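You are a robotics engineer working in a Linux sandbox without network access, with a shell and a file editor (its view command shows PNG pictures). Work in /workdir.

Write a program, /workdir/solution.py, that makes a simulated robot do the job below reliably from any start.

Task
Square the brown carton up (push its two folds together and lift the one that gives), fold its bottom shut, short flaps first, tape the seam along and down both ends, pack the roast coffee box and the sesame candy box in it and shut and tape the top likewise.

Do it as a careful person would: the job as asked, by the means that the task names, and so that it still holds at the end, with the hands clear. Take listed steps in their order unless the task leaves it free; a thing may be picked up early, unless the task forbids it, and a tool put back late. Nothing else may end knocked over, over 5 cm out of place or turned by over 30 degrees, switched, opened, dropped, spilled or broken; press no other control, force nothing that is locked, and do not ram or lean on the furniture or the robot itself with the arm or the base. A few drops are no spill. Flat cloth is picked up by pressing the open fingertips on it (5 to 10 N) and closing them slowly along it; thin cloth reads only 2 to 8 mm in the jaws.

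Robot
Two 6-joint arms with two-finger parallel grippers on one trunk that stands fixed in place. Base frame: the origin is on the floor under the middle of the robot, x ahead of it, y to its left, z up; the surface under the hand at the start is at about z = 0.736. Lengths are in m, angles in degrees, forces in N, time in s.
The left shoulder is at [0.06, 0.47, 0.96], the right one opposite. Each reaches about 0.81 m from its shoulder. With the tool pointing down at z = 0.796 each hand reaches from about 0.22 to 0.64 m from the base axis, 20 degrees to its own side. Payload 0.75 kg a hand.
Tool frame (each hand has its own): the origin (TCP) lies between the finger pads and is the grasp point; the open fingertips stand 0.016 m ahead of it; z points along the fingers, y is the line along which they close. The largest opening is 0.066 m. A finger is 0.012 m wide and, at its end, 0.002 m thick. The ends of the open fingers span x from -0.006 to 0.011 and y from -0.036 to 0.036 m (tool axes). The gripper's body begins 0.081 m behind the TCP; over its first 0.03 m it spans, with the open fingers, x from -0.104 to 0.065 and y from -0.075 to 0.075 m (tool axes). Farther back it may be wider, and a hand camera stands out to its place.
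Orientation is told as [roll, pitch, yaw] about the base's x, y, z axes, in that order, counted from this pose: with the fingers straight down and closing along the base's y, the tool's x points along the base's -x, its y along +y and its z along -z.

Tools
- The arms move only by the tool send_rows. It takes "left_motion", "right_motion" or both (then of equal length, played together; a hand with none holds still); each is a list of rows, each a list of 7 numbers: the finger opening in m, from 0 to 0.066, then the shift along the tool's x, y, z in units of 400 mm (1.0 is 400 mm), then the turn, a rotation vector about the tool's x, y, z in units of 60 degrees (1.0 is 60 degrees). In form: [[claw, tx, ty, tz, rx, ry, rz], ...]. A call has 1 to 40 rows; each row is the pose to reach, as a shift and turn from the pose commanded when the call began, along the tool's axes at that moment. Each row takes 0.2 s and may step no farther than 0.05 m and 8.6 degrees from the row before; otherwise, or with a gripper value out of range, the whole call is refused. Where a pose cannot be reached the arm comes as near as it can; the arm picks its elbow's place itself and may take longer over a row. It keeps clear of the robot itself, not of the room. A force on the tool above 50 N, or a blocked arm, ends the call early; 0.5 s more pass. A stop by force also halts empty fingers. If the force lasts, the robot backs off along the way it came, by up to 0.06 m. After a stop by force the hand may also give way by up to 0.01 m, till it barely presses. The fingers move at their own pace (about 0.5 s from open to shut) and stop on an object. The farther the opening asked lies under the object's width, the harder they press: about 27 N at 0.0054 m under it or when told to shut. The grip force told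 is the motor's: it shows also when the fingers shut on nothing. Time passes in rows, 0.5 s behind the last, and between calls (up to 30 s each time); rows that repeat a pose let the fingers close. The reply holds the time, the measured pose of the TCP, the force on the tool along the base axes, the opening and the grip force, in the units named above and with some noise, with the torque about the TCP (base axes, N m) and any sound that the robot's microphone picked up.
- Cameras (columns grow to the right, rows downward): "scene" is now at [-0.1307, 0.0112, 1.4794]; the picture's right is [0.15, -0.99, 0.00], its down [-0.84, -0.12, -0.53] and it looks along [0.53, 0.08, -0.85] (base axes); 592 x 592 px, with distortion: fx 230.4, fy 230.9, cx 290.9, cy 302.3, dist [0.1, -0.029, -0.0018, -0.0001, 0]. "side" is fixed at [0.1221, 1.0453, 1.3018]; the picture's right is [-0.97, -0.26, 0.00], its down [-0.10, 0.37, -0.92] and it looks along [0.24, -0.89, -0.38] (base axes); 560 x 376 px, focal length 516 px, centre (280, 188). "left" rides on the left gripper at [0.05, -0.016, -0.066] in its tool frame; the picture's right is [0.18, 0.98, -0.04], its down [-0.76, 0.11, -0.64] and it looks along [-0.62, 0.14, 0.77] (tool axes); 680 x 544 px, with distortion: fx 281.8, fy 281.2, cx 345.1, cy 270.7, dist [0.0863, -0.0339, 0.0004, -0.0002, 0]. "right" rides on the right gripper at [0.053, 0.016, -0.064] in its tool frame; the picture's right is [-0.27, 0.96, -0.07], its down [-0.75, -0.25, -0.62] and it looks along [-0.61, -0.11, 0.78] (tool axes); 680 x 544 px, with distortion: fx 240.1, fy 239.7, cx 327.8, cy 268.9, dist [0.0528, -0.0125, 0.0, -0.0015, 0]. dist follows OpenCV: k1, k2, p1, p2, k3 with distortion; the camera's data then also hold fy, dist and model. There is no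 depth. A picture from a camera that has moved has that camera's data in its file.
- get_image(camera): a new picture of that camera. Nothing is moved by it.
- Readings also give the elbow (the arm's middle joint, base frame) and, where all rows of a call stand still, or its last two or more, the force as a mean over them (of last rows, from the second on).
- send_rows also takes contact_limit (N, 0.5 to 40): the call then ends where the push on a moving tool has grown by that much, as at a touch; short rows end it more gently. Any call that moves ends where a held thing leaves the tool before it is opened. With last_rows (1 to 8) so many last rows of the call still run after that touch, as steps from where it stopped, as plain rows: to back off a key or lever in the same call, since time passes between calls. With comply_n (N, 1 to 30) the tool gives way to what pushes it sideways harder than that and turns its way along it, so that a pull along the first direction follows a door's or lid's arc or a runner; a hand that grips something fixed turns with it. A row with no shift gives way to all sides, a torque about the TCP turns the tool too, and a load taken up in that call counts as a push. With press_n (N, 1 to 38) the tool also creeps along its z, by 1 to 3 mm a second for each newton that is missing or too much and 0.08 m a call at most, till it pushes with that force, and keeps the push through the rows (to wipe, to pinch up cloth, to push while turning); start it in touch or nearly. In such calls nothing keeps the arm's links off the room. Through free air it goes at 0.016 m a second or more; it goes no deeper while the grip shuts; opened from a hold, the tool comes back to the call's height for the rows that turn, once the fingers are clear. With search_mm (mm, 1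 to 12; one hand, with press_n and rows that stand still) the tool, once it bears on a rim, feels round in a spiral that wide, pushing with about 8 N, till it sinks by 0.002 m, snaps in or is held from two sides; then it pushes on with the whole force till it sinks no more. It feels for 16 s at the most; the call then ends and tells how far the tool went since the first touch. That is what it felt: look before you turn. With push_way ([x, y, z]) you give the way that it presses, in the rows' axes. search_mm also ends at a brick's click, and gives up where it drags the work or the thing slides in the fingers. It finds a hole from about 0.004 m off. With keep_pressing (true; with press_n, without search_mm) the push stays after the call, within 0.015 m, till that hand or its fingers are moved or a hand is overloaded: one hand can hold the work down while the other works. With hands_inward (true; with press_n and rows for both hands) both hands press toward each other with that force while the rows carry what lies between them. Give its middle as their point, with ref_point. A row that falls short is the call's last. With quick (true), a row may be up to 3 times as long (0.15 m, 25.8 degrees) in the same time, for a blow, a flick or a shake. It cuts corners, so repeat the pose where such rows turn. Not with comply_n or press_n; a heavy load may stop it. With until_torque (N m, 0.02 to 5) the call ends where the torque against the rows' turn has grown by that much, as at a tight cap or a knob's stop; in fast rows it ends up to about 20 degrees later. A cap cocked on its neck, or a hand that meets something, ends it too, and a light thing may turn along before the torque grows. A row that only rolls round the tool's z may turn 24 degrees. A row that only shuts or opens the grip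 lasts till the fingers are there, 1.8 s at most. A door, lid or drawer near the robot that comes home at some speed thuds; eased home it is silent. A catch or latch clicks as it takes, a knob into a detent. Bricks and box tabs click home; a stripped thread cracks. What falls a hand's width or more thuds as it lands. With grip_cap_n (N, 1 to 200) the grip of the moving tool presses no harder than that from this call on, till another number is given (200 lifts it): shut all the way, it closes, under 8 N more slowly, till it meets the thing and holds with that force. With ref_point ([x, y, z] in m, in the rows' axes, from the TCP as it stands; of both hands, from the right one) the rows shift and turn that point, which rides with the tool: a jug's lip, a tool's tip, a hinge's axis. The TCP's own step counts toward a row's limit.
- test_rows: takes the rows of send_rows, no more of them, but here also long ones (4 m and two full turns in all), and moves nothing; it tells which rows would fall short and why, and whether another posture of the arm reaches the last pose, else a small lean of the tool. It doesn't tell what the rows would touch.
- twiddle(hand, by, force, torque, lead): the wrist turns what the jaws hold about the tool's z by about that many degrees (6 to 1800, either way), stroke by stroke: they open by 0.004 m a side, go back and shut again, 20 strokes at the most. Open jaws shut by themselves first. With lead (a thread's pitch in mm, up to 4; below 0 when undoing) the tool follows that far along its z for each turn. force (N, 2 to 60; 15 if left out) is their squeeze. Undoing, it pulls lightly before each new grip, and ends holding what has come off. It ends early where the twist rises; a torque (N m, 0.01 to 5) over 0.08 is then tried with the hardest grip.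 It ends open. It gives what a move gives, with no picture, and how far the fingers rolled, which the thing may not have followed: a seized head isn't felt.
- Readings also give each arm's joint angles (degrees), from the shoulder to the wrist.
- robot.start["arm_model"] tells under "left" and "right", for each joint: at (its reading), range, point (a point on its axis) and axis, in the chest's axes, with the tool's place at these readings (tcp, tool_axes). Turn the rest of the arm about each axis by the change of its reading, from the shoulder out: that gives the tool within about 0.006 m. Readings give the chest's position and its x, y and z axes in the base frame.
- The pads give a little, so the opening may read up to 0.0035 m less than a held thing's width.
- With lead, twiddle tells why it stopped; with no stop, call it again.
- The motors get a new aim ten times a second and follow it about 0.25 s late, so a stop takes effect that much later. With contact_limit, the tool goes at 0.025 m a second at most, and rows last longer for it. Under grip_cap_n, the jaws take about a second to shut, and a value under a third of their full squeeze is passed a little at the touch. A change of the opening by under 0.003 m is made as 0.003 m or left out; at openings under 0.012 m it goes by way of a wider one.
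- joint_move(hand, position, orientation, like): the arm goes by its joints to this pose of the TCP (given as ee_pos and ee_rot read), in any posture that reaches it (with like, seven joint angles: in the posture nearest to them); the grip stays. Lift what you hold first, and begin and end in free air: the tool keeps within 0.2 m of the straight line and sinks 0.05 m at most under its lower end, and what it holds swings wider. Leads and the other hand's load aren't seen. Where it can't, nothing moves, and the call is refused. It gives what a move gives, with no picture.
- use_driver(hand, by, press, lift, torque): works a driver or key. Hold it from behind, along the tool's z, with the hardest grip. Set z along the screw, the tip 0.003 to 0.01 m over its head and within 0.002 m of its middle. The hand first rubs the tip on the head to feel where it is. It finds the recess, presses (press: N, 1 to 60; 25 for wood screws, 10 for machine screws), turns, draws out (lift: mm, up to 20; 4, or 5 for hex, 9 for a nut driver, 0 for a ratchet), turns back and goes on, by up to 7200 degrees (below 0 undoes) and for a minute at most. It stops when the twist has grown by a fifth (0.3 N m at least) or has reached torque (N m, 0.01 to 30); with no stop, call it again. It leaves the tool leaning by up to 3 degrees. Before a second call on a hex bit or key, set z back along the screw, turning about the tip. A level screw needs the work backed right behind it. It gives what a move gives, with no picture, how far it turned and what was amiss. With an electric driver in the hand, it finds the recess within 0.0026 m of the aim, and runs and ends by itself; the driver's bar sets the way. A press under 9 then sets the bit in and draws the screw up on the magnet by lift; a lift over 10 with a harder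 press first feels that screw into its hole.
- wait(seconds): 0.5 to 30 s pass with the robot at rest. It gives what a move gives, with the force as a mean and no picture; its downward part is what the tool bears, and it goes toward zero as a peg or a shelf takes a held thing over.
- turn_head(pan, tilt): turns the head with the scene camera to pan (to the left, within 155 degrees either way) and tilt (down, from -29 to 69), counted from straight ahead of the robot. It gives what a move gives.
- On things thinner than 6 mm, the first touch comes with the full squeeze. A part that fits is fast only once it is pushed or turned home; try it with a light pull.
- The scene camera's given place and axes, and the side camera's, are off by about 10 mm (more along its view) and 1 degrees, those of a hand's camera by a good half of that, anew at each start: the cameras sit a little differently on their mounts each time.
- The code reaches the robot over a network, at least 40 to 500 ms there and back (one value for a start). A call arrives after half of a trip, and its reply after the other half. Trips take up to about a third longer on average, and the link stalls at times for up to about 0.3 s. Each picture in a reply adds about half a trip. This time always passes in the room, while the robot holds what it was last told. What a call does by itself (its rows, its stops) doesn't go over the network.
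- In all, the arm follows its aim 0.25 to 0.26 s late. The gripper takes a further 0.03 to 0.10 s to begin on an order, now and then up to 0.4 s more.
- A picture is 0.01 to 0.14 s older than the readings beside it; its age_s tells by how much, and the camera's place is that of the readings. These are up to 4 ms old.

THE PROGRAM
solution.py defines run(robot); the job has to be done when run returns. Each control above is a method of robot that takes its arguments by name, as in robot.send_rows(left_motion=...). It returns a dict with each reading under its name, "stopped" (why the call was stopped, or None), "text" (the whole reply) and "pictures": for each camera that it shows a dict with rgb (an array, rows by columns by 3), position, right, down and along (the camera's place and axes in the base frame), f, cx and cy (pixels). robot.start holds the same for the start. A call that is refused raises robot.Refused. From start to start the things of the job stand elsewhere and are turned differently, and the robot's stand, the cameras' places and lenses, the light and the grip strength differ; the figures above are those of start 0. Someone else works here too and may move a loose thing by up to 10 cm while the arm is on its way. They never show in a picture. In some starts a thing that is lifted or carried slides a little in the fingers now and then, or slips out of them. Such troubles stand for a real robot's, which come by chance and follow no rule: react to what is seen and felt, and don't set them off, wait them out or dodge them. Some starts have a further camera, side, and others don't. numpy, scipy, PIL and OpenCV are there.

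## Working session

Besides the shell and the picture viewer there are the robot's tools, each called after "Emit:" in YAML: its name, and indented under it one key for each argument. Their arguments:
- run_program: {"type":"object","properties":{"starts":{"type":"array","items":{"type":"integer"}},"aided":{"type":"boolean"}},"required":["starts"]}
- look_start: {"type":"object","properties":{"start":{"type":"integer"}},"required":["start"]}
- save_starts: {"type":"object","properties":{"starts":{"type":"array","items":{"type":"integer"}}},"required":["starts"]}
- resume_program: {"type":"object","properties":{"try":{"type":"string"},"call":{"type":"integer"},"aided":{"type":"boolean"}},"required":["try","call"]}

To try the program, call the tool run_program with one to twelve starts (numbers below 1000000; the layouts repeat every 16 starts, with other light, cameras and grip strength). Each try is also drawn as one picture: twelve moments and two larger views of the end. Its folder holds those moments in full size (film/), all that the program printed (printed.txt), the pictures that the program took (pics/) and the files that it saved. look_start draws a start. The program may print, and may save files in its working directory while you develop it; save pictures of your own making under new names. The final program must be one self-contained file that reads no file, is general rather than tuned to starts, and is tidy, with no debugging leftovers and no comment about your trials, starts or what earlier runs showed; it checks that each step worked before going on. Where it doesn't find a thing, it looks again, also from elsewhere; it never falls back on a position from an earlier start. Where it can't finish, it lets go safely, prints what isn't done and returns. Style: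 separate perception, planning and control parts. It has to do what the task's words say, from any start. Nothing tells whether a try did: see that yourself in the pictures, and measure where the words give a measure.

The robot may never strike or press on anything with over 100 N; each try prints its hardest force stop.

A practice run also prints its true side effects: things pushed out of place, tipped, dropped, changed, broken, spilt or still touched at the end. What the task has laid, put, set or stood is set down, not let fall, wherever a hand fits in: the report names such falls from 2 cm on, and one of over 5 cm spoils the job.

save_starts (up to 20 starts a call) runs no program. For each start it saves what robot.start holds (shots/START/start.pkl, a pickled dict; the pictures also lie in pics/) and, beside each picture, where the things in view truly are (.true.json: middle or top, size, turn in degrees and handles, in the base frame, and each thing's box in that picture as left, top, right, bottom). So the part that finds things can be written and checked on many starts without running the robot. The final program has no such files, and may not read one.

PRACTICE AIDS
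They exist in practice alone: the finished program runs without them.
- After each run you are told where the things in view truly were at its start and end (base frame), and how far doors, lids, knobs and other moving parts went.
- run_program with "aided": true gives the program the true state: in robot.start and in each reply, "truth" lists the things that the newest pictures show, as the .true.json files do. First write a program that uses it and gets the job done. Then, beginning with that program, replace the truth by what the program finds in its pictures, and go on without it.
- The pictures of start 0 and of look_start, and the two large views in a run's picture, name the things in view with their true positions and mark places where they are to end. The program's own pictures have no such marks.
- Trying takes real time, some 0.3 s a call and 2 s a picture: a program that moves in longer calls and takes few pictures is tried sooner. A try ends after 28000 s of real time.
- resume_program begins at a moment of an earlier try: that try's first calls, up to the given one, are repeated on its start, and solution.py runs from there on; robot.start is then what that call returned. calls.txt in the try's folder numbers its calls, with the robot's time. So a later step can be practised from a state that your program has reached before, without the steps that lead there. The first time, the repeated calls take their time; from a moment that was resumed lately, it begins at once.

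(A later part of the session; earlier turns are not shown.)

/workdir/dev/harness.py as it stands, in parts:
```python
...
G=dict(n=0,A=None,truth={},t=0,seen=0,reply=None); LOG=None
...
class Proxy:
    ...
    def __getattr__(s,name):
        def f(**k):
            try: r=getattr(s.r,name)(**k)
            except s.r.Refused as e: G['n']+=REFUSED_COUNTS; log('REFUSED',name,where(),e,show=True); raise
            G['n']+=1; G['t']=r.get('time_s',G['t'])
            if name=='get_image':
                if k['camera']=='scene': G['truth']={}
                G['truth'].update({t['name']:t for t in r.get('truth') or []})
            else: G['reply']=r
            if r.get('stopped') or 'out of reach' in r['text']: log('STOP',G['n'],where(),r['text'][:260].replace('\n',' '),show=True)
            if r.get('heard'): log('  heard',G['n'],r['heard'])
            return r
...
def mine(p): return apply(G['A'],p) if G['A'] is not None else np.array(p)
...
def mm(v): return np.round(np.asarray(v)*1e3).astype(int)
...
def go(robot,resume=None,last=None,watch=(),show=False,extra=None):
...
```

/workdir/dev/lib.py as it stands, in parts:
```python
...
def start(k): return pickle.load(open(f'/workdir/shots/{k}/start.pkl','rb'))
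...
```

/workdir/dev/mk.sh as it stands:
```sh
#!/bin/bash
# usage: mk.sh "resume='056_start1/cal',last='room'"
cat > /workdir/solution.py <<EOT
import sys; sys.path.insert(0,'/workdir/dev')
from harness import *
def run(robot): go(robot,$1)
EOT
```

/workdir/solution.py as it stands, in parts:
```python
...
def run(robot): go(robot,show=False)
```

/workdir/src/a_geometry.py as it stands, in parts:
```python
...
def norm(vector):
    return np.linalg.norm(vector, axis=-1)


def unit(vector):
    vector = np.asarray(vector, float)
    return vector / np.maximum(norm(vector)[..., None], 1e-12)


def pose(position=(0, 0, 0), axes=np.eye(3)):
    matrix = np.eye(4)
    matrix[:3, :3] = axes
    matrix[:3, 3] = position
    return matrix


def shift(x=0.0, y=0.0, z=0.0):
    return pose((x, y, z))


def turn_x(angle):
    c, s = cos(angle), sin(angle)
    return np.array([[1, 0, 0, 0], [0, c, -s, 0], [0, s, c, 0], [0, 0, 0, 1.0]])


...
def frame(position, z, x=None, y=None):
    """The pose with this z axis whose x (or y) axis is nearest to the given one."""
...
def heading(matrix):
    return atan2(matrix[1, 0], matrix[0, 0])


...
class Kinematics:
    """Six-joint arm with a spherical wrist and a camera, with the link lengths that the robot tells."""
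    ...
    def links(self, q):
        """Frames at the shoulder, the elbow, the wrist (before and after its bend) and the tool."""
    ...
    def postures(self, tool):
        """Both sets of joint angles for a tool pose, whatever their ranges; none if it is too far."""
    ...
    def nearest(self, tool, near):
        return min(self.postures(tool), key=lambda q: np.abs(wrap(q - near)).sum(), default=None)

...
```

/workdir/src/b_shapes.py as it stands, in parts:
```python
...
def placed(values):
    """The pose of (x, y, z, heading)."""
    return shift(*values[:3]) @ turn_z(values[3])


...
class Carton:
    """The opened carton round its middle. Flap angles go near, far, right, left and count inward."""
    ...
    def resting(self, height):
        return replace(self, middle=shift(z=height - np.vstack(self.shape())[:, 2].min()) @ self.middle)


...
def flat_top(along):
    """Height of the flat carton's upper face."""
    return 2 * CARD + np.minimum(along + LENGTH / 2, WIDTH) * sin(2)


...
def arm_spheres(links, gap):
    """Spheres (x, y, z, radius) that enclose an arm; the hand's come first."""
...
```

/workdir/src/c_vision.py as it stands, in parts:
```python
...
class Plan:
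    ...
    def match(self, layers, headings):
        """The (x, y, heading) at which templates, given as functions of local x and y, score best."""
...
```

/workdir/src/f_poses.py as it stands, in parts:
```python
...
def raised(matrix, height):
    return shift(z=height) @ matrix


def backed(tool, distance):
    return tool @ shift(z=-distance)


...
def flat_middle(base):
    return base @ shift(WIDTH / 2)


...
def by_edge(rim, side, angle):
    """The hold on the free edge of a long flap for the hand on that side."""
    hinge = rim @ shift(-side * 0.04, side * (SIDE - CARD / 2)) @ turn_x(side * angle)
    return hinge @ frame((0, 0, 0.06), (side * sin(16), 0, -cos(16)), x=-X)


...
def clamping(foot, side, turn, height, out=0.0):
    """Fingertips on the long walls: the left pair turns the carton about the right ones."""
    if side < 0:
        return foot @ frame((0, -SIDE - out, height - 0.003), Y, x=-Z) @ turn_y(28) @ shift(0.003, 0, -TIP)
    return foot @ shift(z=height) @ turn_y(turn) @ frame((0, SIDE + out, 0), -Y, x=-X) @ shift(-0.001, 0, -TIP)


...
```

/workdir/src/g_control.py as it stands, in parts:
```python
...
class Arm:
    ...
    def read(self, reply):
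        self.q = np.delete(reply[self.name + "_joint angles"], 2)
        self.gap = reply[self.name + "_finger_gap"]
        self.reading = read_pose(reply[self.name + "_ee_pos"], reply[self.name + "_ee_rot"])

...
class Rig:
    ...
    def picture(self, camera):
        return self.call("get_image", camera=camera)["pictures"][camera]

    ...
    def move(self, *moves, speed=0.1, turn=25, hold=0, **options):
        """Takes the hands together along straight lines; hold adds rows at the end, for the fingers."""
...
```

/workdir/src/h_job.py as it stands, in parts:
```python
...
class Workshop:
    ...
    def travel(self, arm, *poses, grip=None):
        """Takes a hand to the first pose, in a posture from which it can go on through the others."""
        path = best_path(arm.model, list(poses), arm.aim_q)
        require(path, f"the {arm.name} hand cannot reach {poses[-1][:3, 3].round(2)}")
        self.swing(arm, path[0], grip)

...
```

```bash
cd /workdir; ls -la --time-style=full-iso runs/071_start*/{log.txt,cal.pkl} 2>/dev/null | cut -c40-50,70-; cat > dev/lg.sh <<'EOF'
#!/bin/bash
# compact log: lg.sh run[_startS] [from] [to] ; drops flaps of the lower end
f=$(ls -d /workdir/runs/$1 /workdir/runs/$1_* 2>/dev/null | head -1)/log.txt
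grep -v "\[swing" $f | sed -n "/${2:-.}/,/${3:-NEVER}/p" | sed -E "s/ [a-z]${D:-t}f=-?[0-9]+//g; s/ (bw|rw)=-?[0-9]+//g; s/array//; s/<[a-z_]+:[0-9]+<[a-z_]+:/<</; s/\[ +/[/g; s/ +/ /g; s/fold_//g; s/_flaps//g" | awk '{ if ($0 ~ /^ (\(\(|None)/) printf " ;%s", $0; else printf "\n%s", $0 } END {print ""}' | cut -c1-260
EOF
dev/lg.sh 071_start3 | tail -7; dev/lg.sh 071_start4 "== open" | grep -v "drag:22[0-9]\|drag:23[0-9]" | cut -c1-120; dev/lg.sh 071_start4 "== open" | tail -8;  dev/lg.sh 071_start0 | grep "see_\|snap\|crack\|thud" | cut -c1-210
```

```text
-04 12:22:3uns/071_start0/cal.pkl
-04 12:33:1uns/071_start0/log.txt
-04 12:22:5uns/071_start3/cal.pkl
-04 12:23:3uns/071_start3/log.txt
-04 12:22:5uns/071_start4/cal.pkl
-04 12:26:0uns/071_start4/log.txt
-04 12:22:3uns/071_start8/log.txt
 80 140s [put_box:194<<150] l [348 467 863] lag[-4 -2 0] F[-1 -1 -4] g65.6
82 see_box [set_aside:197<make_room:150] sesame [0.573 0.166 0.73 ] -5 err [2 1 -1] 0.0 size [-4 -3 -3] sup [1.0, 0.88] 0.2s
86 see_box [take_box:164<<150] sesame [0.567 0.169 0.73 ] -6 err [-4 4 -2] -0.1 size [-13 -6 -5] sup [0.62, 0.66] 0.3s
 87 150s [take_box:172<<150] l [556 170 797] lag[1 0 1] F[-7 4 2] g65.6
 88 151s [take_box:172<<150] l [570 168 763] lag[-3 1 -2] F[-4 3 1] g65.6
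 89 153s [take_box:173<<150] l [571 167 763] lag[-4 2 -3] F[1 -1 2] g52.6
FAIL room Failure('the fingers missed the sesame candy box') 89 [150, 626, 203, 174, 19]

== open
118 see_flat [lay_out:226<open_up:245] [0.533 -0.147 0.738] -99.9 err [0 0 0] -0.0 sup [0.96, 0.81] 0.2s
122 see_flat [drag:212<<245] [0.533 -0.147 0.738] -99.9 err [0 0 0] 0.0 sup [0.95, 0.83] 0.2s
 123 207s [drag:213<<245] r [516 -222 771] lag[2 -2 -3] F[-3 -3 10] g65.9
 124 207s [drag:214<<245] r [516 -222 771] lag[2 -2 -3] F[-3 -3 10] g65.9
 125 209s [drag:216<<245] r [477 -155 772] lag[2 -3 -4] F[-1 -1 1] g65.9
 126 211s [drag:216<<245] r [443 -89 770] lag[-10 6 -2] F[-3 -6 6] g65.9
 127 213s [drag:216<<245] r [394 -10 770] lag[-6 4 -2] F[-2 -8 6] g65.9
130 see_flat [lay_out:226<open_up:245] [0.49 -0.078 0.738] -102.5 err [0 0 0] 0.4 sup [0.96, 0.89] 0.2s
134 see_flat [drag:212<<245] [0.49 -0.078 0.738] -102.5 err [0 0 0] 0.4 sup [0.97, 0.9] 0.2s
 135 222s [drag:213<<245] r [473 -156 772] lag[-1 2 -3] F[-1 -1 7] g65.9
 136 223s [drag:214<<245] r [474 -156 771] lag[-1 2 -3] F[0 -1 13] g65.9
 137 225s [drag:216<<245] r [452 -115 772] lag[-5 6 -4] F[-3 -6 5] g65.7
 138 226s [drag:216<<245] r [427 -65 772] lag[-10 7 -4] F[-3 -9 7] g65.9
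 139 228s [drag:216<<245] r [400 -13 772] lag[-12 7 -3] F[-2 -10 8] g65.9
142 see_flat [lay_out:226<open_up:245] [0.457 -0.008 0.738] -109.2 err [0 -1 0] -0.2 sup [0.97, 0.95] 0.2s
146 see_flat [drag:212<<245] [0.457 -0.008 0.738] -109.1 err [0 -1 0] -0.2 sup [0.97, 0.84] 0.2s
 147 237s [drag:213<<245] r [431 -82 773] lag[0 0 -4] F[-2 -2 9] g65.9
 148 237s [drag:214<<245] r [430 -82 772] lag[1 0 -3] F[-2 -4 9] g65.9
 149 238s [drag:216<<245] r [432 -68 773] lag[-14 9 -4] F[-2 -9 9] g65.5
 150 240s [drag:216<<245] r [415 -40 773] lag[-13 8 -5] F[1 -9 10] g65.3
 151 241s [drag:216<<245] r [393 -9 772] lag[-6 3 -4] F[-2 -8 7] g65.5
154 see_flat [lay_out:226<open_up:245] [0.435 0.027 0.738] -111.0 err [1 -1 0] -0.1 sup [0.91, 0.82] 0.2s
158 see_flat [drag:212<<245] [0.435 0.027 0.738] -111.1 err [0 -2 0] -0.2 sup [0.95, 0.86] 0.2s
 159 253s [drag:213<<245] r [397 -155 772] lag[1 -1 -4] F[-1 -2 8] g65.9 | l [417 66 770] lag[2 3 -4] F[0 0 8] g65.9
 160 254s [drag:214<<245] r [397 -155 772] lag[1 -1 -4] F[0 0 11] g65.9 | l [417 67 769] lag[3 2 -3] F[-2 2 9] g65.9
 161 255s [drag:216<<245] r [402 -150 771] lag[-4 6 -2] F[-4 -7 7] g65.9 | l [409 76 772] lag[-2 5 -6] F[6 -6 1] g65.7
 162 256s [drag:216<<245] r [408 -137 772] lag[-9 6 -3] F[-4 -9 9] g65.9 | l [395 93 770] lag[-3 2 -5] F[5 -5 1] g65.7
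 163 257s [drag:216<<245] r [408 -121 773] lag[-8 5 -4] F[-4 -10 12] g65.9 | l [384 107 770] lag[-6 2 -4] F[5 -5 2] g65.
166 see_flat [lay_out:226<open_up:245] [0.422 0.047 0.738] -104.0 err [1 -2 0] -0.0 sup [0.94, 0.79] 0.2s
170 see_flat [drag:212<<245] [0.422 0.046 0.738] -104.0 err [1 -2 0] -0.1 sup [0.95, 0.8] 0.2s
 171 265s [drag:213<<245] r [399 -140 771] lag[0 1 -2] F[-4 -5 14] g65.9 | l [410 88 771] lag[-3 -1 -5] F[0 2 9] g65.9
 172 266s [drag:214<<245] r [400 -139 772] lag[0 0 -3] F[0 -4 16] g65.9 | l [410 88 770] lag[-3 -2 -4] F[0 2 9] g65.9
 173 267s [drag:216<<245] r [404 -138 770] lag[-6 6 -2] F[-4 -8 10] g65.9 | l [404 92 771] lag[-3 2 -6] F[6 -6 2] g65.9
 174 268s [drag:216<<245] r [406 -132 772] lag[-11 7 -3] F[-3 -10 11] g65.9 | l [397 98 772] lag[-4 3 -7] F[6 -6 3] g65.
 175 269s [drag:216<<245] r [403 -124 773] lag[-10 7 -4] F[0 -9 11] g65.5 | l [389 107 769] lag[-4 2 -4] F[6 -5 2] g65.7
178 see_flat [lay_out:226<open_up:245] [0.415 0.053 0.738] -99.6 err [0 -2 0] 0.3 sup [0.91, 0.84] 0.2s
182 see_flat [drag:212<<245] [0.415 0.053 0.738] -99.6 err [0 -2 0] 0.4 sup [0.92, 0.84] 0.2s
 183 277s [drag:213<<245] r [402 -134 772] lag[1 -1 -4] F[-2 -2 9] g65.9 | l [399 92 769] lag[3 -1 -3] F[-3 4 11] g65.9
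 184 278s [drag:214<<245] r [401 -134 772] lag[1 0 -4] F[-3 -2 11] g65.9 | l [399 92 769] lag[3 0 -4] F[-3 3 12] g65.9
 185 278s [drag:216<<245] r [402 -134 771] lag[-3 5 -3] F[0 -3 9] g65.9 | l [399 92 770] lag[-1 5 -5] F[4 -6 2] g65.9
 186 279s [drag:216<<245] r [401 -133 770] lag[-8 10 -2] F[1 -5 10] g65.9 | l [396 97 773] lag[-3 6 -7] F[5 -6 2] g65.7
 187 280s [drag:216<<245] r [401 -132 770] lag[-13 15 -2] F[-1 -11 13] g65.9 | l [393 104 773] lag[-4 5 -8] F[4 -8 3] g6
190 see_flat [lay_out:226<open_up:245] [0.414 0.054 0.738] -100.2 err [0 -1 0] -0.2 sup [0.96, 0.86] 0.2s
194 see_flat [drag:212<<245] [0.414 0.054 0.738] -100.2 err [0 -1 0] -0.2 sup [0.94, 0.84] 0.2s
 195 288s [drag:213<<245] r [401 -136 771] lag[0 3 -3] F[-4 -5 14] g65.7 | l [401 91 770] lag[1 2 -4] F[1 2 8] g65.9
 196 289s [drag:214<<245] r [401 -135 771] lag[0 3 -3] F[-3 -4 14] g65.9 | l [401 91 770] lag[1 2 -4] F[0 1 10] g65.9
 197 290s [drag:216<<245] r [401 -135 769] lag[-3 8 -1] F[-2 -7 9] g65.9 | l [400 92 774] lag[-2 6 -8] F[5 -6 3] g65.7
 198 291s [drag:216<<245] r [403 -132 771] lag[-9 9 -2] F[-2 -10 12] g65.9 | l [395 99 772] lag[-1 5 -7] F[5 -6 4] g65.7
 199 292s [drag:216<<245] r [402 -125 772] lag[-13 8 -4] F[-1 -9 12] g65.7 | l [391 105 771] lag[-2 4 -5] F[5 -6 2] g65.
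202 see_flat [lay_out:226<open_up:245] [0.413 0.056 0.738] -99.3 err [0 -1 0] -0.3 sup [0.94, 0.82] 0.2s
206 see_flat [drag:212<<245] [0.413 0.056 0.738] -99.2 err [0 -1 0] -0.3 sup [0.97, 0.88] 0.2s
 207 300s [drag:213<<245] r [401 -132 772] lag[0 1 -3] F[-4 -4 13] g65.9 | l [400 96 769] lag[-1 -1 -3] F[0 2 8] g65.9
 208 300s [drag:214<<245] r [402 -132 772] lag[0 1 -3] F[-2 -3 16] g65.9 | l [400 96 769] lag[-1 -1 -3] F[0 1 15] g65.9
 209 301s [drag:216<<245] r [402 -132 771] lag[-4 5 -3] F[3 0 7] g65.9 | l [400 96 772] lag[-3 3 -7] F[6 -7 2] g65.7
 210 302s [drag:216<<245] r [401 -132 771] lag[-8 10 -3] F[3 -3 7] g65.7 | l [396 101 772] lag[-2 3 -6] F[5 -6 2] g65.7
 211 303s [drag:216<<245] r [398 -127 772] lag[-10 10 -4] F[5 -2 5] g65.5 | l [391 108 769] lag[-2 1 -4] F[5 -6 2] g65.7
FAIL open Failure('the flat carton does not follow the fingers') 212 [245, 240]
206 see_flat [drag:212<<245] [0.413 0.056 0.738] -99.2 err [0 -1 0] -0.3 sup [0.97, 0.88] 0.2s
 207 300s [drag:213<<245] r [401 -132 772] lag[0 1 -3] F[-4 -4 13] g65.9 | l [400 96 769] lag[-1 -1 -3] F[0 2 8] g65.9
 208 300s [drag:214<<245] r [402 -132 772] lag[0 1 -3] F[-2 -3 16] g65.9 | l [400 96 769] lag[-1 -1 -3] F[0 1 15] g65.9
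 209 301s [drag:216<<245] r [402 -132 771] lag[-4 5 -3] F[3 0 7] g65.9 | l [400 96 772] lag[-3 3 -7] F[6 -7 2] g65.7
 210 302s [drag:216<<245] r [401 -132 771] lag[-8 10 -3] F[3 -3 7] g65.7 | l [396 101 772] lag[-2 3 -6] F[5 -6 2] g65.7
 211 303s [drag:216<<245] r [398 -127 772] lag[-10 10 -4] F[5 -2 5] g65.5 | l [391 108 769] lag[-2 1 -4] F[5 -6 2] g65.7
 212 304s [drag:220<<245] r [389 -116 833] lag[-1 0 -5] F[0 -2 -4] g65.9 | l [391 110 830] lag[-1 -1 -5] F[-1 0 -3] g65.9
FAIL open Failure('the flat carton does not follow the fingers') 212 [245, 240]
57 see_flat [calibrate:134] [0.425 -0.111 0.741] -113.1 err [1 8 5] -1.1 sup [0.99, 0.98] 0.2s
62 see_gun [free_gun:463<make_room:144] [0.414 -0.532 0.735] -29 err [6 0 0] handle [6 0 0] sup [0.93] 0.3s
65 see_box [set_aside:197<make_room:150] sesame [0.374 0.085 0.735] 159 err [0 -1 -2] 0.7 size [-4 -3 -2] sup [1.0, 0.95] 0.1s
69 see_box [take_box:164<<150] sesame [0.373 0.084 0.735] 158 err [0 -2 -1] 0.1 size [0 0 0] sup [0.99, 0.8] 0.2s
82 see_box [set_aside:197<make_room:150] roast [0.578 0.077 0.735] -14 err [1 -1 -1] 1.0 size [-5 -3 -2] sup [0.98, 0.95] 0.1s
86 see_box [take_box:164<<150] roast [0.578 0.076 0.735] 166 err [1 -2 0] 0.6 size [-1 -1 -1] sup [0.97, 0.87] 0.2s
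100 see_flat [lay_out:226<open_up:245] [0.422 -0.119 0.735] -113.0 err [0 0 0] 0.0 sup [0.99, 1.0] 0.2s
104 see_flat [drag:212<<245] [0.422 -0.119 0.735] -113.0 err [0 0 0] 0.0 sup [0.99, 0.98] 0.2s
112 see_flat [lay_out:226<open_up:245] [0.431 0.023 0.735] -118.4 err [-2 -1 0] 0.6 sup [0.98, 0.94] 0.2s
116 see_flat [drag:212<<245] [0.431 0.022 0.735] -118.6 err [-2 -1 0] 0.5 sup [0.96, 0.93] 0.2s
124 see_flat [lay_out:226<open_up:245] [0.408 0.042 0.735] -101.9 err [-2 -1 0] 1.2 sup [0.97, 0.96] 0.2s
130 see_flat [open_up:250] [0.41 0.044 0.735] -102.5 err [0 1 0] 0.6 sup [0.9, 0.55] 0.4s
146 see_carton [open_up:276] [0.416 0.046 0.814] h-101.4 tilt90 c94 [0 0 0 0] err [1 -2 0][2 -3 0][-1 -3 0][0 -4 1] | bbf=0 fbf=0 lbf=0 lw=95 rbf=-0 sup [0.99] 0.1s
157 see_carton [stand_up:301] [0.38 -0.024 0.871] h-39.8 tilt5 c59 [0 0 0 0] err [5 -2 -10][3 -3 -10][5 -2 -6][5 -2 -6] | bbf=0 fbf=0 lbf=-5 lw=60 rbf=-0 sup [0.96] 0.1s
163 see_carton [stand_up:308] [0.379 -0.014 0.863] h-32.5 tilt0 c56 [-2 1 -2 3] err [1 -2 1][0 -4 0][1 -1 1][2 0 0] | bbf=-0 fbf=0 lbf=-1 lw=57 rbf=0 sup [0.96] 0.2s
170 see_carton [take:322<square_up:340] [0.378 -0.013 0.863] h-33.2 tilt0 c56 [0 1 -3 0] err [-1 -1 1][0 0 0][-1 -2 0][-1 0 1] | bbf=-0 fbf=0 lbf=-1 lw=57 rbf=0 sup [0.87] 0.5s
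180 see_carton [square_up:347] [0.383 -0.023 0.863] h-24.9 tilt0 c89 [-3 5 -1 1] err [0 -1 1][2 0 0][0 -4 0][3 -2 1] | bbf=-0 fbf=0 lbf=-0 lw=91 rbf=0 sup [0.96] 0.2s
187 see_carton [take:322<splay:365] [0.382 -0.023 0.863] h-25.7 tilt0 c89 [-1 4 1 0] err [-3 0 1][3 -3 1][0 -2 0][-1 -2 0] | bbf=-0 fbf=0 lbf=-0 lw=91 rbf=0 sup [0.91] 0.5s
198 see_carton [splay:373] [0.386 -0.06 0.863] h-24.9 tilt0 c90 [-4 4 -46 -7] err [2 -3 1][1 -2 1][1 -3 0][2 -1 0] | bbf=-10 fbf=-47 lbf=-0 lw=90 rbf=0 sup [0.93] 0.2s
203 see_carton [take:322<short:378] [0.383 -0.057 0.863] h-24.3 tilt0 c89 [-1 1 -47 -6] err [-1 0 1][0 3 0][-2 1 1][-2 -1 0] | bbf=-10 fbf=-47 lbf=-0 lw=90 rbf=0 sup [0.9] 0.5s
237 see_carton [take:322<long:402] [0.39 -0.067 0.863] h-24.1 tilt0 c88 [96 97 -47 -10] err [0 -1 1][2 -2 1][0 -3 0][2 0 0] | bbf=-10 fbf=-47 lbf=95 lw=90 rbf=95 sup [0.9] 0.5s
251 see_carton [long:414] [0.392 -0.063 0.863] h-22.1 tilt0 c88 [90 91 -44 94] err [-1 -2 1][-2 -3 1][-2 -1 2][-1 -1 1] | bbf=90 fbf=-47 lbf=90 lw=88 rbf=90 sup [0.92] 0.2s
270 see_carton [long:427] [0.393 -0.066 0.863] h-21.8 tilt0 c85 [90 90 90 90] err [-2 -1 1][-1 -4 0][2 -2 1][2 1 0] | bbf=90 fbf=90 lbf=90 lw=88 rbf=90 sup [0.96] 0.1s
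275 see_gun [grip_gun:437<take_gun:468] [0.416 -0.534 0.735] -29 err [8 -1 0] handle [8 -2 0] sup [0.96] 0.4s
285 see_held_gun [tape:506] in hand [0 1 -1] [1.5 -2.6 -1. ] err [1 3 1] handle [1 1 1] sup [0.71] 0.2s
 heard 317 snap
330 see_carton [check_seal:558] [0.392 -0.069 0.863] h-21.8 tilt0 c87 [90 90 90 90] err [0 -3 1][0 -3 1][-1 -5 0][1 -1 0] | bbf=90 fbf=90 lbf=90 lw=88 rbf=90 sup [0.97] 0.1s
338 see_carton [push_over_to_left:575] [0.416 -0.021 0.863] h-13.6 tilt0 c87 [90 90 90 90] err [0 -2 1][0 -2 1][-1 -4 0][1 0 0] | bbf=90 fbf=90 lbf=90 lw=88 rbf=90 sup [0.98] 0.1s
343 see_carton [turn_over:585] [0.416 -0.021 0.863] h-13.7 tilt0 c87 [90 90 90 90] err [0 -2 1][0 -2 1][-1 -4 0][1 0 0] | bbf=90 fbf=90 lbf=90 lw=88 rbf=90 sup [0.98] 0.1s
352 see_carton [turn_over:594] [0.413 -0.024 0.788] h-13.2 tilt0 c91 [-1 3 4 3] err [1 -3 -1][0 -1 -1][1 -1 -1][0 -4 -1] | bbf=90 fbf=90 lbf=90 lw=88 rbf=90 sup [1.0] 0.2s
```

```bash
cd /workdir && sed -n '49p' runs/071_start8/calls.txt | cut -c1-300; python3 - <<'EOF'
s=open('/workdir/dev/harness.py').read()
s=s.replace("""r['text'][:260].replace('\\n',' '),show=True)""","""' '.join(l for l in r['text'].split('\\n') if not re.match('time_s|chest|head|(left|right)_(ee|ft|gr|el|fi)',l))[:700],show=True)""")
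open('/workdir/dev/harness.py','w').write(s)
EOF
cat > solution.py <<'EOF'
import sys; sys.path.insert(0,'/workdir/dev')
from harness import *
def extra(J):
    R=J.rig; a=J.right
    def pos(): R.picture('scene'); t=G['truth']['brown carton']; return placed((*(mine(t['centre'])-.002*Z),t['yaw']+heading(G['A'])))
    first=True
    for i,(lx,ly,N,gap) in enumerate(((19,0,3,OPEN),(0,0,3,OPEN),(-10,0,3,OPEN),(-19,0,3,OPEN),(10,0,3,OPEN),(30,0,3,OPEN),(0,15,3,OPEN),(0,30,3,OPEN),(-19,15,3,OPEN),(19,0,10,OPEN),(0,0,10,OPEN),(-19,0,10,OPEN))):
        b=pos(); m=flat_middle(b)[:3,3]; out=unit((a.model.shoulder-m)*(1,1,0))
        d=unit((np.array([.41,-.03,0])-m)*(1,1,0))*0.05
        T=frame(m+(flat_top(.075)+.001)*Z,-sin(lx)*out-cos(lx)*Z,x=out)@turn_x(ly)@shift(-.0025,-(gap/2 if ly else 0),-TIP)
        if first: J.travel(a,raised(T,.04),T,grip=gap); first=False
        R.move(a.to(raised(T,.02),T)); R.move(a.to(push=-N*Z)); p0=a.pose[:3,3]
        R.move(a.to(shift(*d)@T,push=-N*Z+0.4*N*unit(d)),speed=.05); p1=a.pose[:3,3]; lag=a.lag
        R.move(a.to(push=0)); R.move(a.to(raised(a.aim,.03)))
        print(lx,ly,N,'hand',round(norm(p1-p0)*1e3),'carton',round((flat_middle(pos())[:3,3]-m)@unit(d)*1e3),'lag',mm(lag))
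def run(robot): go(robot,resume='071_start4/room',last='room',extra=extra)
EOF
```

```text
49 77.6 s send_rows
```

Emit:
resume_program:
  try: "071_start4"
  call: 116
  aided: true

```text
start 4: the program crashed; ended at 218 s after 23 calls; force stops 0; side effects: none; picture: runs/072_start4/film.png
truly, at the start (base frame, m): brown carton middle [0.535, -0.14, 0.744], turned -99.0 degrees; roast coffee box middle [0.572, 0.075, 0.771], turned 53.0 degrees; brown carton inside top [0.491, -0.133, 0.821], turned -99.0 degrees; sesame candy box middle [0.411, 0.188, 0.761], turned -169.0 degrees; brown carton back bottom flap middle [0.424, -0.274, 0.754], turned to 0.0 degrees (shut 90.0, open 0.0); brown carton right bottom flap middle [0.422, -0.309, 0.747], turned to -0.0 degrees (shut 90.0, open 0.0); brown carton back wall middle [0.512, -0.288, 0.754], turned to 178.0 degrees (shut 90.0, open 0.0); brown carton front bottom flap middle [0.447, -0.126, 0.744], turned to 0.0 degrees (shut 90.0, open 0.0); brown carton left bottom flap middle [0.457, -0.092, 0.751], turned to 0.0 degrees (shut 90.0, open 0.0); red tape gun middle [0.46, -0.447, 0.772], turned -39.0 degrees; brown carton back top flap middle [0.599, -0.302, 0.754], turned to 0.0 degrees (shut 90.0, open 0.0); brown carton left wall middle [0.541, -0.105, 0.751], turned to 2.0 degrees (shut 90.0, open 0.0); brown carton front top flap middle [0.623, -0.154, 0.744], turned to 0.0 degrees (shut 90.0, open 0.0); brown carton left top flap middle [0.625, -0.119, 0.751], turned to 0.0 degrees (shut 90.0, open 0.0); carton leaflet middle [0.778, -0.331, 0.875], turned -100.0 degrees; yellow lantern pane middle [0.598, 0.924, 0.805], turned -96.0 degrees
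truly, at the end (base frame, m): brown carton middle [0.524, -0.116, 0.744], turned -100.0 degrees; roast coffee box middle [0.584, 0.386, 0.771], turned 171.0 degrees; brown carton inside top [0.48, -0.108, 0.821], turned -100.0 degrees; sesame candy box middle [0.399, 0.426, 0.761], turned 173.0 degrees; brown carton left wall middle [0.53, -0.081, 0.751], turned to 2.0 degrees (shut 90.0, open 0.0); brown carton front bottom flap middle [0.437, -0.101, 0.744], turned to 0.0 degrees (shut 90.0, open 0.0); brown carton back wall middle [0.499, -0.263, 0.754], turned to 178.0 degrees (shut 90.0, open 0.0); brown carton left bottom flap middle [0.446, -0.067, 0.751], turned to 0.0 degrees (shut 90.0, open 0.0); brown carton front top flap middle [0.612, -0.131, 0.744], turned to 0.0 degrees (shut 90.0, open 0.0); brown carton back bottom flap middle [0.411, -0.248, 0.754], turned to 0.0 degrees (shut 90.0, open 0.0); brown carton left top flap middle [0.614, -0.096, 0.751], turned to 0.0 degrees (shut 90.0, open 0.0); brown carton back top flap middle [0.586, -0.279, 0.754], turned to 0.0 degrees (shut 90.0, open 0.0); brown carton right bottom flap middle [0.409, -0.284, 0.747], turned to -0.0 degrees (shut 90.0, open 0.0); red tape gun middle [0.46, -0.447, 0.772], turned -39.0 degrees; carton leaflet middle [0.778, -0.331, 0.875], turned -100.0 degrees; paper paste jar middle [0.907, 0.387, 0.78], turned -55.0 degrees
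truly, parts that move: brown carton back bottom flap turns from 90 (shut) to 0 (open) degrees: 0 at the start, 0 to 0 on the way, 0 at the end; brown carton right bottom flap turns from 90 (shut) to 0 (open) degrees: -0 at the start, -0 to -0 on the way, -0 at the end; brown carton back wall turns from 90 (shut) to 0 (open) degrees: 178 at the start, 178 to 178 on the way, 178 at the end; brown carton front bottom flap turns from 90 (shut) to 0 (open) degrees: 0 at the start, 0 to 0 on the way, 0 at the end; brown carton left bottom flap turns from 90 (shut) to 0 (open) degrees: 0 at the start, 0 to 0 on the way, 0 at the end; brown carton back top flap turns from 90 (shut) to 0 (open) degrees: 0 at the start, 0 to 0 on the way, 0 at the end; brown carton left wall turns from 90 (shut) to 0 (open) degrees: 2 at the start, 2 to 2 on the way, 2 at the end; brown carton front top flap turns from 90 (shut) to 0 (open) degrees: 0 at the start, 0 to 0 on the way, 0 at the end
resumed dq [np.float64(0.0), np.float64(0.0)]
19 0 3 hand 40 carton 5 lag [-9  6 -3]
0 0 3 hand 50 carton 2 lag [ 0 -1 -2]
-10 0 3 hand 47 carton 20 lag [-2  3 -2]
Traceback (most recent call last):
  File "solution.py", line 16, in run
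    def run(robot): go(robot,resume='071_start4/room',last='room',extra=extra)
                    ~~^^^^^^^^^^^^^^^^^^^^^^^^^^^^^^^^^^^^^^^^^^^^^^^^^^^^^^^^
  File "/workdir/dev/harness.py", line 106, in go
    if extra: extra(J)
              ~~~~~^^^
  File "solution.py", line 12, in extra
    R.move(a.to(raised(T,.02),T)); R.move(a.to(push=-N*Z)); p0=a.pose[:3,3]
    ~~~~~~^^^^^^^^^^^^^^^^^^^^^^^
  File "/workdir/src/g_control.py", line 218, in move
    raise Failure(f"the {arm.name} hand cannot reach {way[-1][:3, 3].round(2)}")
lib.Failure: the right hand cannot reach [ 0.51 -0.19  0.77]
```

View /workdir/runs/071_start3/v086_box.png

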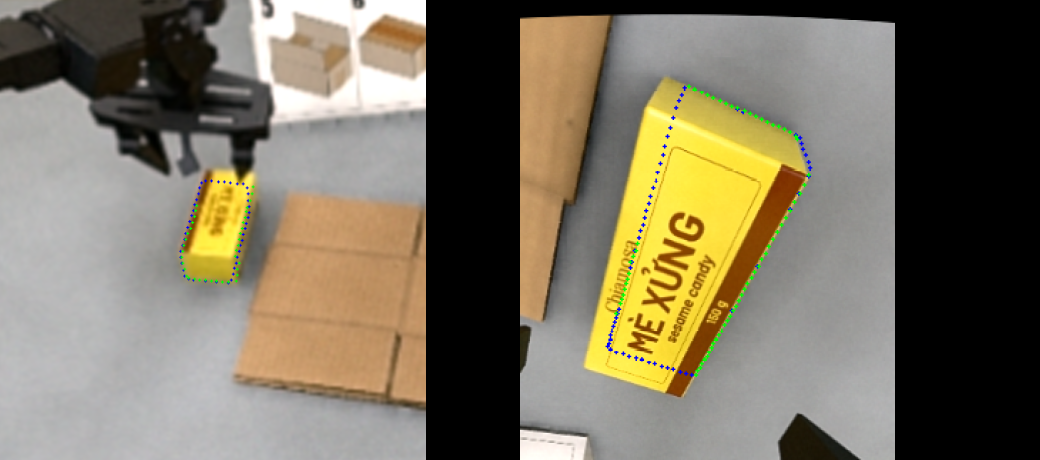

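```bash
cd /workdir && cat > solution.py <<'EOF'
import sys; sys.path.insert(0,'/workdir/dev')
from harness import *
def extra(J):
    R=J.rig; a=J.right
    def pos(): R.picture('scene'); t=G['truth']['brown carton']; return placed((*(mine(t['centre'])-.002*Z),t['yaw']+heading(G['A'])))
    first=True
    for i,(lx,ly,N,gap) in enumerate(((19,0,10,OPEN),(19,20,10,OPEN),(0,15,10,OPEN),(0,0,10,OPEN),(-10,0,10,OPEN),(0,30,10,OPEN),(-19,0,10,OPEN),(10,0,10,OPEN),(30,0,10,OPEN),(19,-20,10,OPEN),(0,-15,10,OPEN),(-10,15,10,OPEN),(0,0,10,0),(19,0,20,OPEN),(0,0,20,OPEN),(0,15,20,OPEN),(0,15,4,OPEN))):
      try:
        b=pos(); m=flat_middle(b)[:3,3]; out=unit((a.model.shoulder-m)*(1,1,0))
        d=unit((np.array([.39,-.1,0])-m)*(1,1,0))*0.05
        T=frame(m+(flat_top(.075)+.001)*Z,-sin(lx)*out-cos(lx)*Z,x=out)@turn_x(ly)@shift(-.0025,-(gap/2*np.sign(ly)),-TIP)
        if first: J.travel(a,raised(T,.04),T,grip=gap); first=False
        R.move(a.to(raised(T,.02),T,grip=gap)); R.move(a.to(push=-N*Z)); p0=a.pose[:3,3]
        R.move(a.to(shift(*d)@T,push=-N*Z+0.4*N*unit(d)),speed=.05); p1=a.pose[:3,3]; lag=a.lag
        R.move(a.to(push=0)); R.move(a.to(raised(a.aim,.03)))
        print(lx,ly,N,gap,'hand',round(norm(p1-p0)*1e3),'carton',round((flat_middle(pos())[:3,3]-m)@unit(d)*1e3),'lag',round(lag@unit(d)*1e3))
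      except Failure as e: print(lx,ly,e)
def run(robot): go(robot,resume='071_start4/room',last='room',extra=extra)
EOF
```

```text
(no output)
```

Emit:
resume_program:
  try: "071_start4"
  call: 116
  aided: true

```text
start 4: the program ran to its end; ended at 328 s after 120 calls; force stops 0; side effects: none; picture: runs/073_start4/film.png
truly, at the start (base frame, m): brown carton middle [0.535, -0.14, 0.744], turned -99.0 degrees; roast coffee box middle [0.572, 0.075, 0.771], turned 53.0 degrees; brown carton inside top [0.491, -0.133, 0.821], turned -99.0 degrees; sesame candy box middle [0.411, 0.188, 0.761], turned -169.0 degrees; brown carton back bottom flap middle [0.424, -0.274, 0.754], turned to 0.0 degrees (shut 90.0, open 0.0); brown carton right bottom flap middle [0.422, -0.309, 0.747], turned to -0.0 degrees (shut 90.0, open 0.0); brown carton back wall middle [0.512, -0.288, 0.754], turned to 178.0 degrees (shut 90.0, open 0.0); brown carton front bottom flap middle [0.447, -0.126, 0.744], turned to 0.0 degrees (shut 90.0, open 0.0); brown carton left bottom flap middle [0.457, -0.092, 0.751], turned to 0.0 degrees (shut 90.0, open 0.0); red tape gun middle [0.46, -0.447, 0.772], turned -39.0 degrees; brown carton back top flap middle [0.599, -0.302, 0.754], turned to 0.0 degrees (shut 90.0, open 0.0); brown carton left wall middle [0.541, -0.105, 0.751], turned to 2.0 degrees (shut 90.0, open 0.0); brown carton front top flap middle [0.623, -0.154, 0.744], turned to 0.0 degrees (shut 90.0, open 0.0); brown carton left top flap middle [0.625, -0.119, 0.751], turned to 0.0 degrees (shut 90.0, open 0.0); carton leaflet middle [0.778, -0.331, 0.875], turned -100.0 degrees; yellow lantern pane middle [0.598, 0.924, 0.805], turned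 -96.0 degrees
truly, at the end (base frame, m): brown carton middle [0.401, -0.018, 0.744], turned -95.0 degrees; roast coffee box middle [0.584, 0.386, 0.771], turned 171.0 degrees; brown carton inside top [0.357, -0.014, 0.821], turned -95.0 degrees; sesame candy box middle [0.399, 0.426, 0.761], turned 173.0 degrees; brown carton front top flap middle [0.49, -0.026, 0.744], turned to 0.0 degrees (shut 90.0, open 0.0); brown carton left wall middle [0.405, 0.017, 0.751], turned to 2.0 degrees (shut 90.0, open 0.0); brown carton back wall middle [0.388, -0.167, 0.754], turned to 178.0 degrees (shut 90.0, open 0.0); brown carton left top flap middle [0.489, 0.009, 0.751], turned to 0.0 degrees (shut 90.0, open 0.0); brown carton back top flap middle [0.477, -0.175, 0.754], turned to 0.0 degrees (shut 90.0, open 0.0); brown carton front bottom flap middle [0.313, -0.01, 0.744], turned to 0.0 degrees (shut 90.0, open 0.0); brown carton left bottom flap middle [0.32, 0.024, 0.751], turned to 0.3 degrees (shut 90.0, open 0.0); brown carton back bottom flap middle [0.3, -0.159, 0.753], turned to 0.4 degrees (shut 90.0, open 0.0); brown carton right bottom flap middle [0.3, -0.195, 0.747], turned to 0.0 degrees (shut 90.0, open 0.0); paper paste jar middle [0.907, 0.387, 0.78], turned -55.0 degrees; red tape gun middle [0.46, -0.447, 0.772], turned -39.0 degrees; carton leaflet middle [0.778, -0.331, 0.875], turned -100.0 degrees
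truly, parts that move: brown carton back bottom flap turns from 90 (shut) to 0 (open) degrees: 0 at the start, 0 to 0.4 on the way, 0.4 at the end; brown carton right bottom flap turns from 90 (shut) to 0 (open) degrees: -0 at the start, -0 to -0 on the way, 0 at the end; brown carton back wall turns from 90 (shut) to 0 (open) degrees: 178 at the start, 178 to 178 on the way, 178 at the end; brown carton front bottom flap turns from 90 (shut) to 0 (open) degrees: 0 at the start, 0 to 0 on the way, 0 at the end; brown carton left bottom flap turns from 90 (shut) to 0 (open) degrees: 0 at the start, 0 to 0.3 on the way, 0.3 at the end; brown carton back top flap turns from 90 (shut) to 0 (open) degrees: 0 at the start, 0 to 0 on the way, 0 at the end; brown carton left wall turns from 90 (shut) to 0 (open) degrees: 2 at the start, 2 to 2 on the way, 2 at the end; brown carton front top flap turns from 90 (shut) to 0 (open) degrees: 0 at the start, 0 to 0 on the way, 0 at the end
resumed dq [np.float64(0.0), np.float64(0.0)]
19 0 10 0.066 hand 43 carton 6 lag 6
19 20 10 0.066 hand 50 carton 18 lag 2
0 15 10 0.066 hand 52 carton 18 lag -1
0 0 10 0.066 hand 49 carton 29 lag 0
-10 0 10 0.066 hand 52 carton 26 lag -2
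0 30 10 0.066 hand 46 carton 17 lag 3
-19 0 10 0.066 hand 54 carton 30 lag -3
10 0 10 0.066 hand 48 carton 30 lag 2
30 0 10 0.066 hand 44 carton 10 lag 6
19 -20 10 0.066 hand 45 carton 4 lag 6
0 -15 10 0.066 hand 51 carton 8 lag 0
-10 15 10 0.066 hand 45 carton 17 lag 4
0 0 10 0 hand 49 carton 12 lag 4
19 0 20 0.066 hand 52 carton 33 lag 0
0 0 20 0.066 hand 51 carton 34 lag 4
0 15 20 0.066 hand 49 carton 14 lag 0
0 15 4 0.066 hand 51 carton 14 lag 1
```

```bash
cd /workdir/dev && python3 - <<'EOF'
from lib import *
r=Kinematics('right',start(0)); l=Kinematics('left',start(0))
for nm,m,side,cases in(('r',r,-1,((.413,-.024,-13,4),(.40,-.015,-14,0),(.413,-.024,-8,0),(.385,-.02,-25,0),(.385,.06,-25,-47),(.385,.06,-25,-84),(.385,-.06,-25,-47))),('l',l,1,((.413,-.024,-13,4),(.385,.06,-25,-15),(.385,-.06,-25,-15)))):
  for x,y,h,a in cases:
    c=Carton(placed((x,y,.735+HALF_SHUT,h)),lower=90)
    print(nm,x,y,h,a,[[np.round(q).astype(int).tolist() for q in m.postures(backed(by_edge(c.rim,side,a),b))][0] for b in(0.065,0)])
EOF
cd ..; dev/mk.sh "last='cal'"
```

```text
Traceback (most recent call last):
  File "<stdin>", line 6, in <module>
IndexError: list index out of range
```

Emit:
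run_program:
  starts: [8]
  aided: true

```text
start 8: the program ran to its end; ended at 78 s after 50 calls; force stops 0; side effects: none; picture: runs/074_start8/film.png
truly, at the start (base frame, m): brown carton middle [0.355, -0.161, 0.733], turned -106.0 degrees; roast coffee box middle [0.484, 0.013, 0.759], turned -1.0 degrees; brown carton inside top [0.312, -0.149, 0.809], turned -106.0 degrees; sesame candy box middle [0.359, 0.098, 0.75], turned 5.0 degrees; brown carton back wall middle [0.313, -0.305, 0.742], turned to 178.0 degrees (shut 90.0, open 0.0); brown carton back top flap middle [0.399, -0.329, 0.742], turned to 0.0 degrees (shut 90.0, open 0.0); brown carton back bottom flap middle [0.228, -0.281, 0.742], turned to 0.0 degrees (shut 90.0, open 0.0); brown carton front top flap middle [0.44, -0.185, 0.733], turned to 0.0 degrees (shut 90.0, open 0.0); brown carton left wall middle [0.364, -0.127, 0.739], turned to 2.0 degrees (shut 90.0, open 0.0); brown carton left top flap middle [0.446, -0.15, 0.739], turned to 0.0 degrees (shut 90.0, open 0.0); brown carton front bottom flap middle [0.269, -0.136, 0.733], turned to 0.0 degrees (shut 90.0, open 0.0); brown carton left bottom flap middle [0.283, -0.104, 0.739], turned to 0.0 degrees (shut 90.0, open 0.0); red tape gun middle [0.355, -0.547, 0.76], turned 5.0 degrees; carton leaflet middle [0.701, -0.285, 0.864], turned -92.0 degrees
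truly, at the end (base frame, m): brown carton middle [0.355, -0.161, 0.733], turned -106.0 degrees; roast coffee box middle [0.484, 0.013, 0.759], turned -1.0 degrees; brown carton inside top [0.312, -0.149, 0.809], turned -106.0 degrees; sesame candy box middle [0.359, 0.098, 0.75], turned 5.0 degrees; brown carton right bottom flap middle [0.222, -0.315, 0.735], turned to -0.0 degrees (shut 90.0, open 0.0); brown carton back bottom flap middle [0.228, -0.281, 0.742], turned to 0.0 degrees (shut 90.0, open 0.0); brown carton right wall middle [0.304, -0.339, 0.735], turned to 2.0 degrees (shut 90.0, open 0.0); brown carton back wall middle [0.313, -0.305, 0.742], turned to 178.0 degrees (shut 90.0, open 0.0); red tape gun middle [0.355, -0.547, 0.76], turned 5.0 degrees; brown carton right top flap middle [0.385, -0.362, 0.735], turned to -0.0 degrees (shut 90.0, open 0.0); brown carton back top flap middle [0.399, -0.329, 0.742], turned to 0.0 degrees (shut 90.0, open 0.0); brown carton front bottom flap middle [0.269, -0.136, 0.733], turned to 0.0 degrees (shut 90.0, open 0.0); brown carton left bottom flap middle [0.283, -0.104, 0.739], turned to 0.0 degrees (shut 90.0, open 0.0); brown carton left wall middle [0.364, -0.127, 0.739], turned to 2.0 degrees (shut 90.0, open 0.0); brown carton front top flap middle [0.44, -0.185, 0.733], turned to 0.0 degrees (shut 90.0, open 0.0); brown carton left top flap middle [0.446, -0.15, 0.739], turned to 0.0 degrees (shut 90.0, open 0.0)
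truly, parts that move: brown carton back wall turns from 90 (shut) to 0 (open) degrees: 178 at the start, 178 to 178 on the way, 178 at the end; brown carton back top flap turns from 90 (shut) to 0 (open) degrees: 0 at the start, 0 to 0 on the way, 0 at the end; brown carton back bottom flap turns from 90 (shut) to 0 (open) degrees: 0 at the start, 0 to 0 on the way, 0 at the end; brown carton front top flap turns from 90 (shut) to 0 (open) degrees: 0 at the start, 0 to 0 on the way, 0 at the end; brown carton left wall turns from 90 (shut) to 0 (open) degrees: 2 at the start, 2 to 2 on the way, 2 at the end; brown carton left top flap turns from 90 (shut) to 0 (open) degrees: 0 at the start, 0 to 0 on the way, 0 at the end; brown carton front bottom flap turns from 90 (shut) to 0 (open) degrees: 0 at the start, 0 to 0 on the way, 0 at the end; brown carton left bottom flap turns from 90 (shut) to 0 (open) degrees: 0 at the start, 0 to 0 on the way, 0 at the end
STOP 49 swing:92<calibrate:130 left_joint angles: [-14.7, -14.9, 0.0, 94.7, 0.1, 89.6, 0.1] right_joint angles: [-42.0, -53.6, 0.0, 155.7, 36.4, 89.3, -105.9] right hand out of reach, approached as far as the arm can: row 11 (row 11: the arm would meet the robot's body; short by 0.008 m and 4.0 degrees) right joints allow a turn about the tool's z of: [130.0, 0.0]
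FAIL cal Stopped('a pose was out of reach') 50 [130, 92]
```

```bash
cd /workdir/dev && cat fine.py && python3 - <<'EOF'
from lib import *
r=Kinematics('right',start(0)); l=Kinematics('left',start(0))
def span(m,T): return round(1e3*norm(T[:3,3]-T[:3,2]*m.hand-m.shoulder))
def be(rim,side,angle,off,lean): return rim @ shift(off, side * (SIDE - CARD / 2)) @ turn_x(side * angle) @ frame((0, 0, 0.06), (-sin(lean), 0, -cos(lean)), x=-X)
for (ro,rl,lo,ll) in ((.04,16,-.04,-16),(.04,6,-.04,-24),(.035,4,-.045,-26)):
  print(ro,rl,lo,ll)
  for x,y,h,a,low in ((.398,-.01,-25,0,90),(.398,-.02,-25,0,0),(.398,.06,-25,-47,90),(.398,-.06,-25,-47,90),(.413,-.024,-13,4,90)):
    c=Carton(placed((x,y,0,h)),lower=low).resting(.735); R=be(c.rim,-1,a,ro,rl); L=be(c.rim,1,a/3,lo,ll)
    A,B=(arm_spheres(m.links(m.nearest(T,PARKED)),.045) if m.postures(T) else np.zeros((1,4)) for m,T in((l,L),(r,R)))
    print('  ',x,y,h,a,low,'r',span(r,backed(R,.065)),span(r,R),'l',span(l,L),'gap',round(1e3*(norm(A[:,None,:3]-B[:,:3])-A[:,3:]-B[:,3]).min()))
for x,y,h in((.398,-.01,-25),(.385,-.01,-25)): print(l.postures(clamping(placed((x,y,.733,h)),1,180,.086))[0].round())
EOF
```

```text
"""design-time clearance model on top of src"""
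from lib import *
from scipy.spatial import cKDTree
_s=open('/workdir/dev/coll.py').read(); exec(_s[_s.index('def boxpts'):_s.index('_S=pickle')])
_S=start(1); KIN={h:Kinematics(h,_S) for h in HANDS}; ZT=0.7427
def reach(h,T):
    k=KIN[h]; return f"{norm(T[:3,3]-T[:3,2]*k.hand-k.shoulder):.3f} "+' '.join(f'{q.round().astype(int)}m{k.margin(q):.0f}' for q in k.postures(T) if k.margin(q)>-12)
def check(tag,c,L=None,R=None,lg=0,rg=0,lim=0.015):
    PN=panels(c.middle,c.corner,c.upper,(c.lower,)*4); o=[tag]; H={}
    for h,T,gp in(('left',L,lg),('right',R,rg)):
        if T is not None: H[h]=hand(T,gp,h); o.append(f'  {h[0]} {reach(h,T)} {report(H[h],PN,lim)}')
    if len(H)==2 and between(*H.values()): o.append('  LR '+between(*H.values()))
    print('\n'.join(o))
def C(top,up,x=.375,y=0,h=-25): return Carton(placed((x,y,ZT+(HALF_SHUT if top else HALF_TUBE),h)),90,up,90*top)
0.04 16 -0.04 -16
   0.398 -0.01 -25 0 90 r 566 541 l 484 gap 55
   0.398 -0.02 -25 0 0 r 590 558 l 517 gap 55
   0.398 0.06 -25 -47 90 r 383 406 l 412 gap 160
   0.398 -0.06 -25 -47 90 r 335 344 l 491 gap 160
   0.413 -0.024 -13 4 90 r 612 581 l 506 gap 46
0.04 6 -0.04 -24
   0.398 -0.01 -25 0 90 r 553 531 l 460 gap 58
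   0.398 -0.02 -25 0 0 r 578 548 l 492 gap 58
   0.398 0.06 -25 -47 90 r 358 389 l 385 gap 161
   0.398 -0.06 -25 -47 90 r 301 320 l 467 gap 161
   0.413 -0.024 -13 4 90 r 590 564 l 485 gap 49
0.035 4 -0.045 -26
   0.398 -0.01 -25 0 90 r 549 527 l 449 gap 60
   0.398 -0.02 -25 0 0 r 574 545 l 482 gap 60
   0.398 0.06 -25 -47 90 r 352 384 l 374 gap 161
   0.398 -0.06 -25 -47 90 r 291 312 l 456 gap 161
   0.413 -0.024 -13 4 90 r 583 558 l 476 gap 50
[ 25.  65.  70.  90.  90. 135.]
[ 25.  63.  74.  90.  90. 132.]
```

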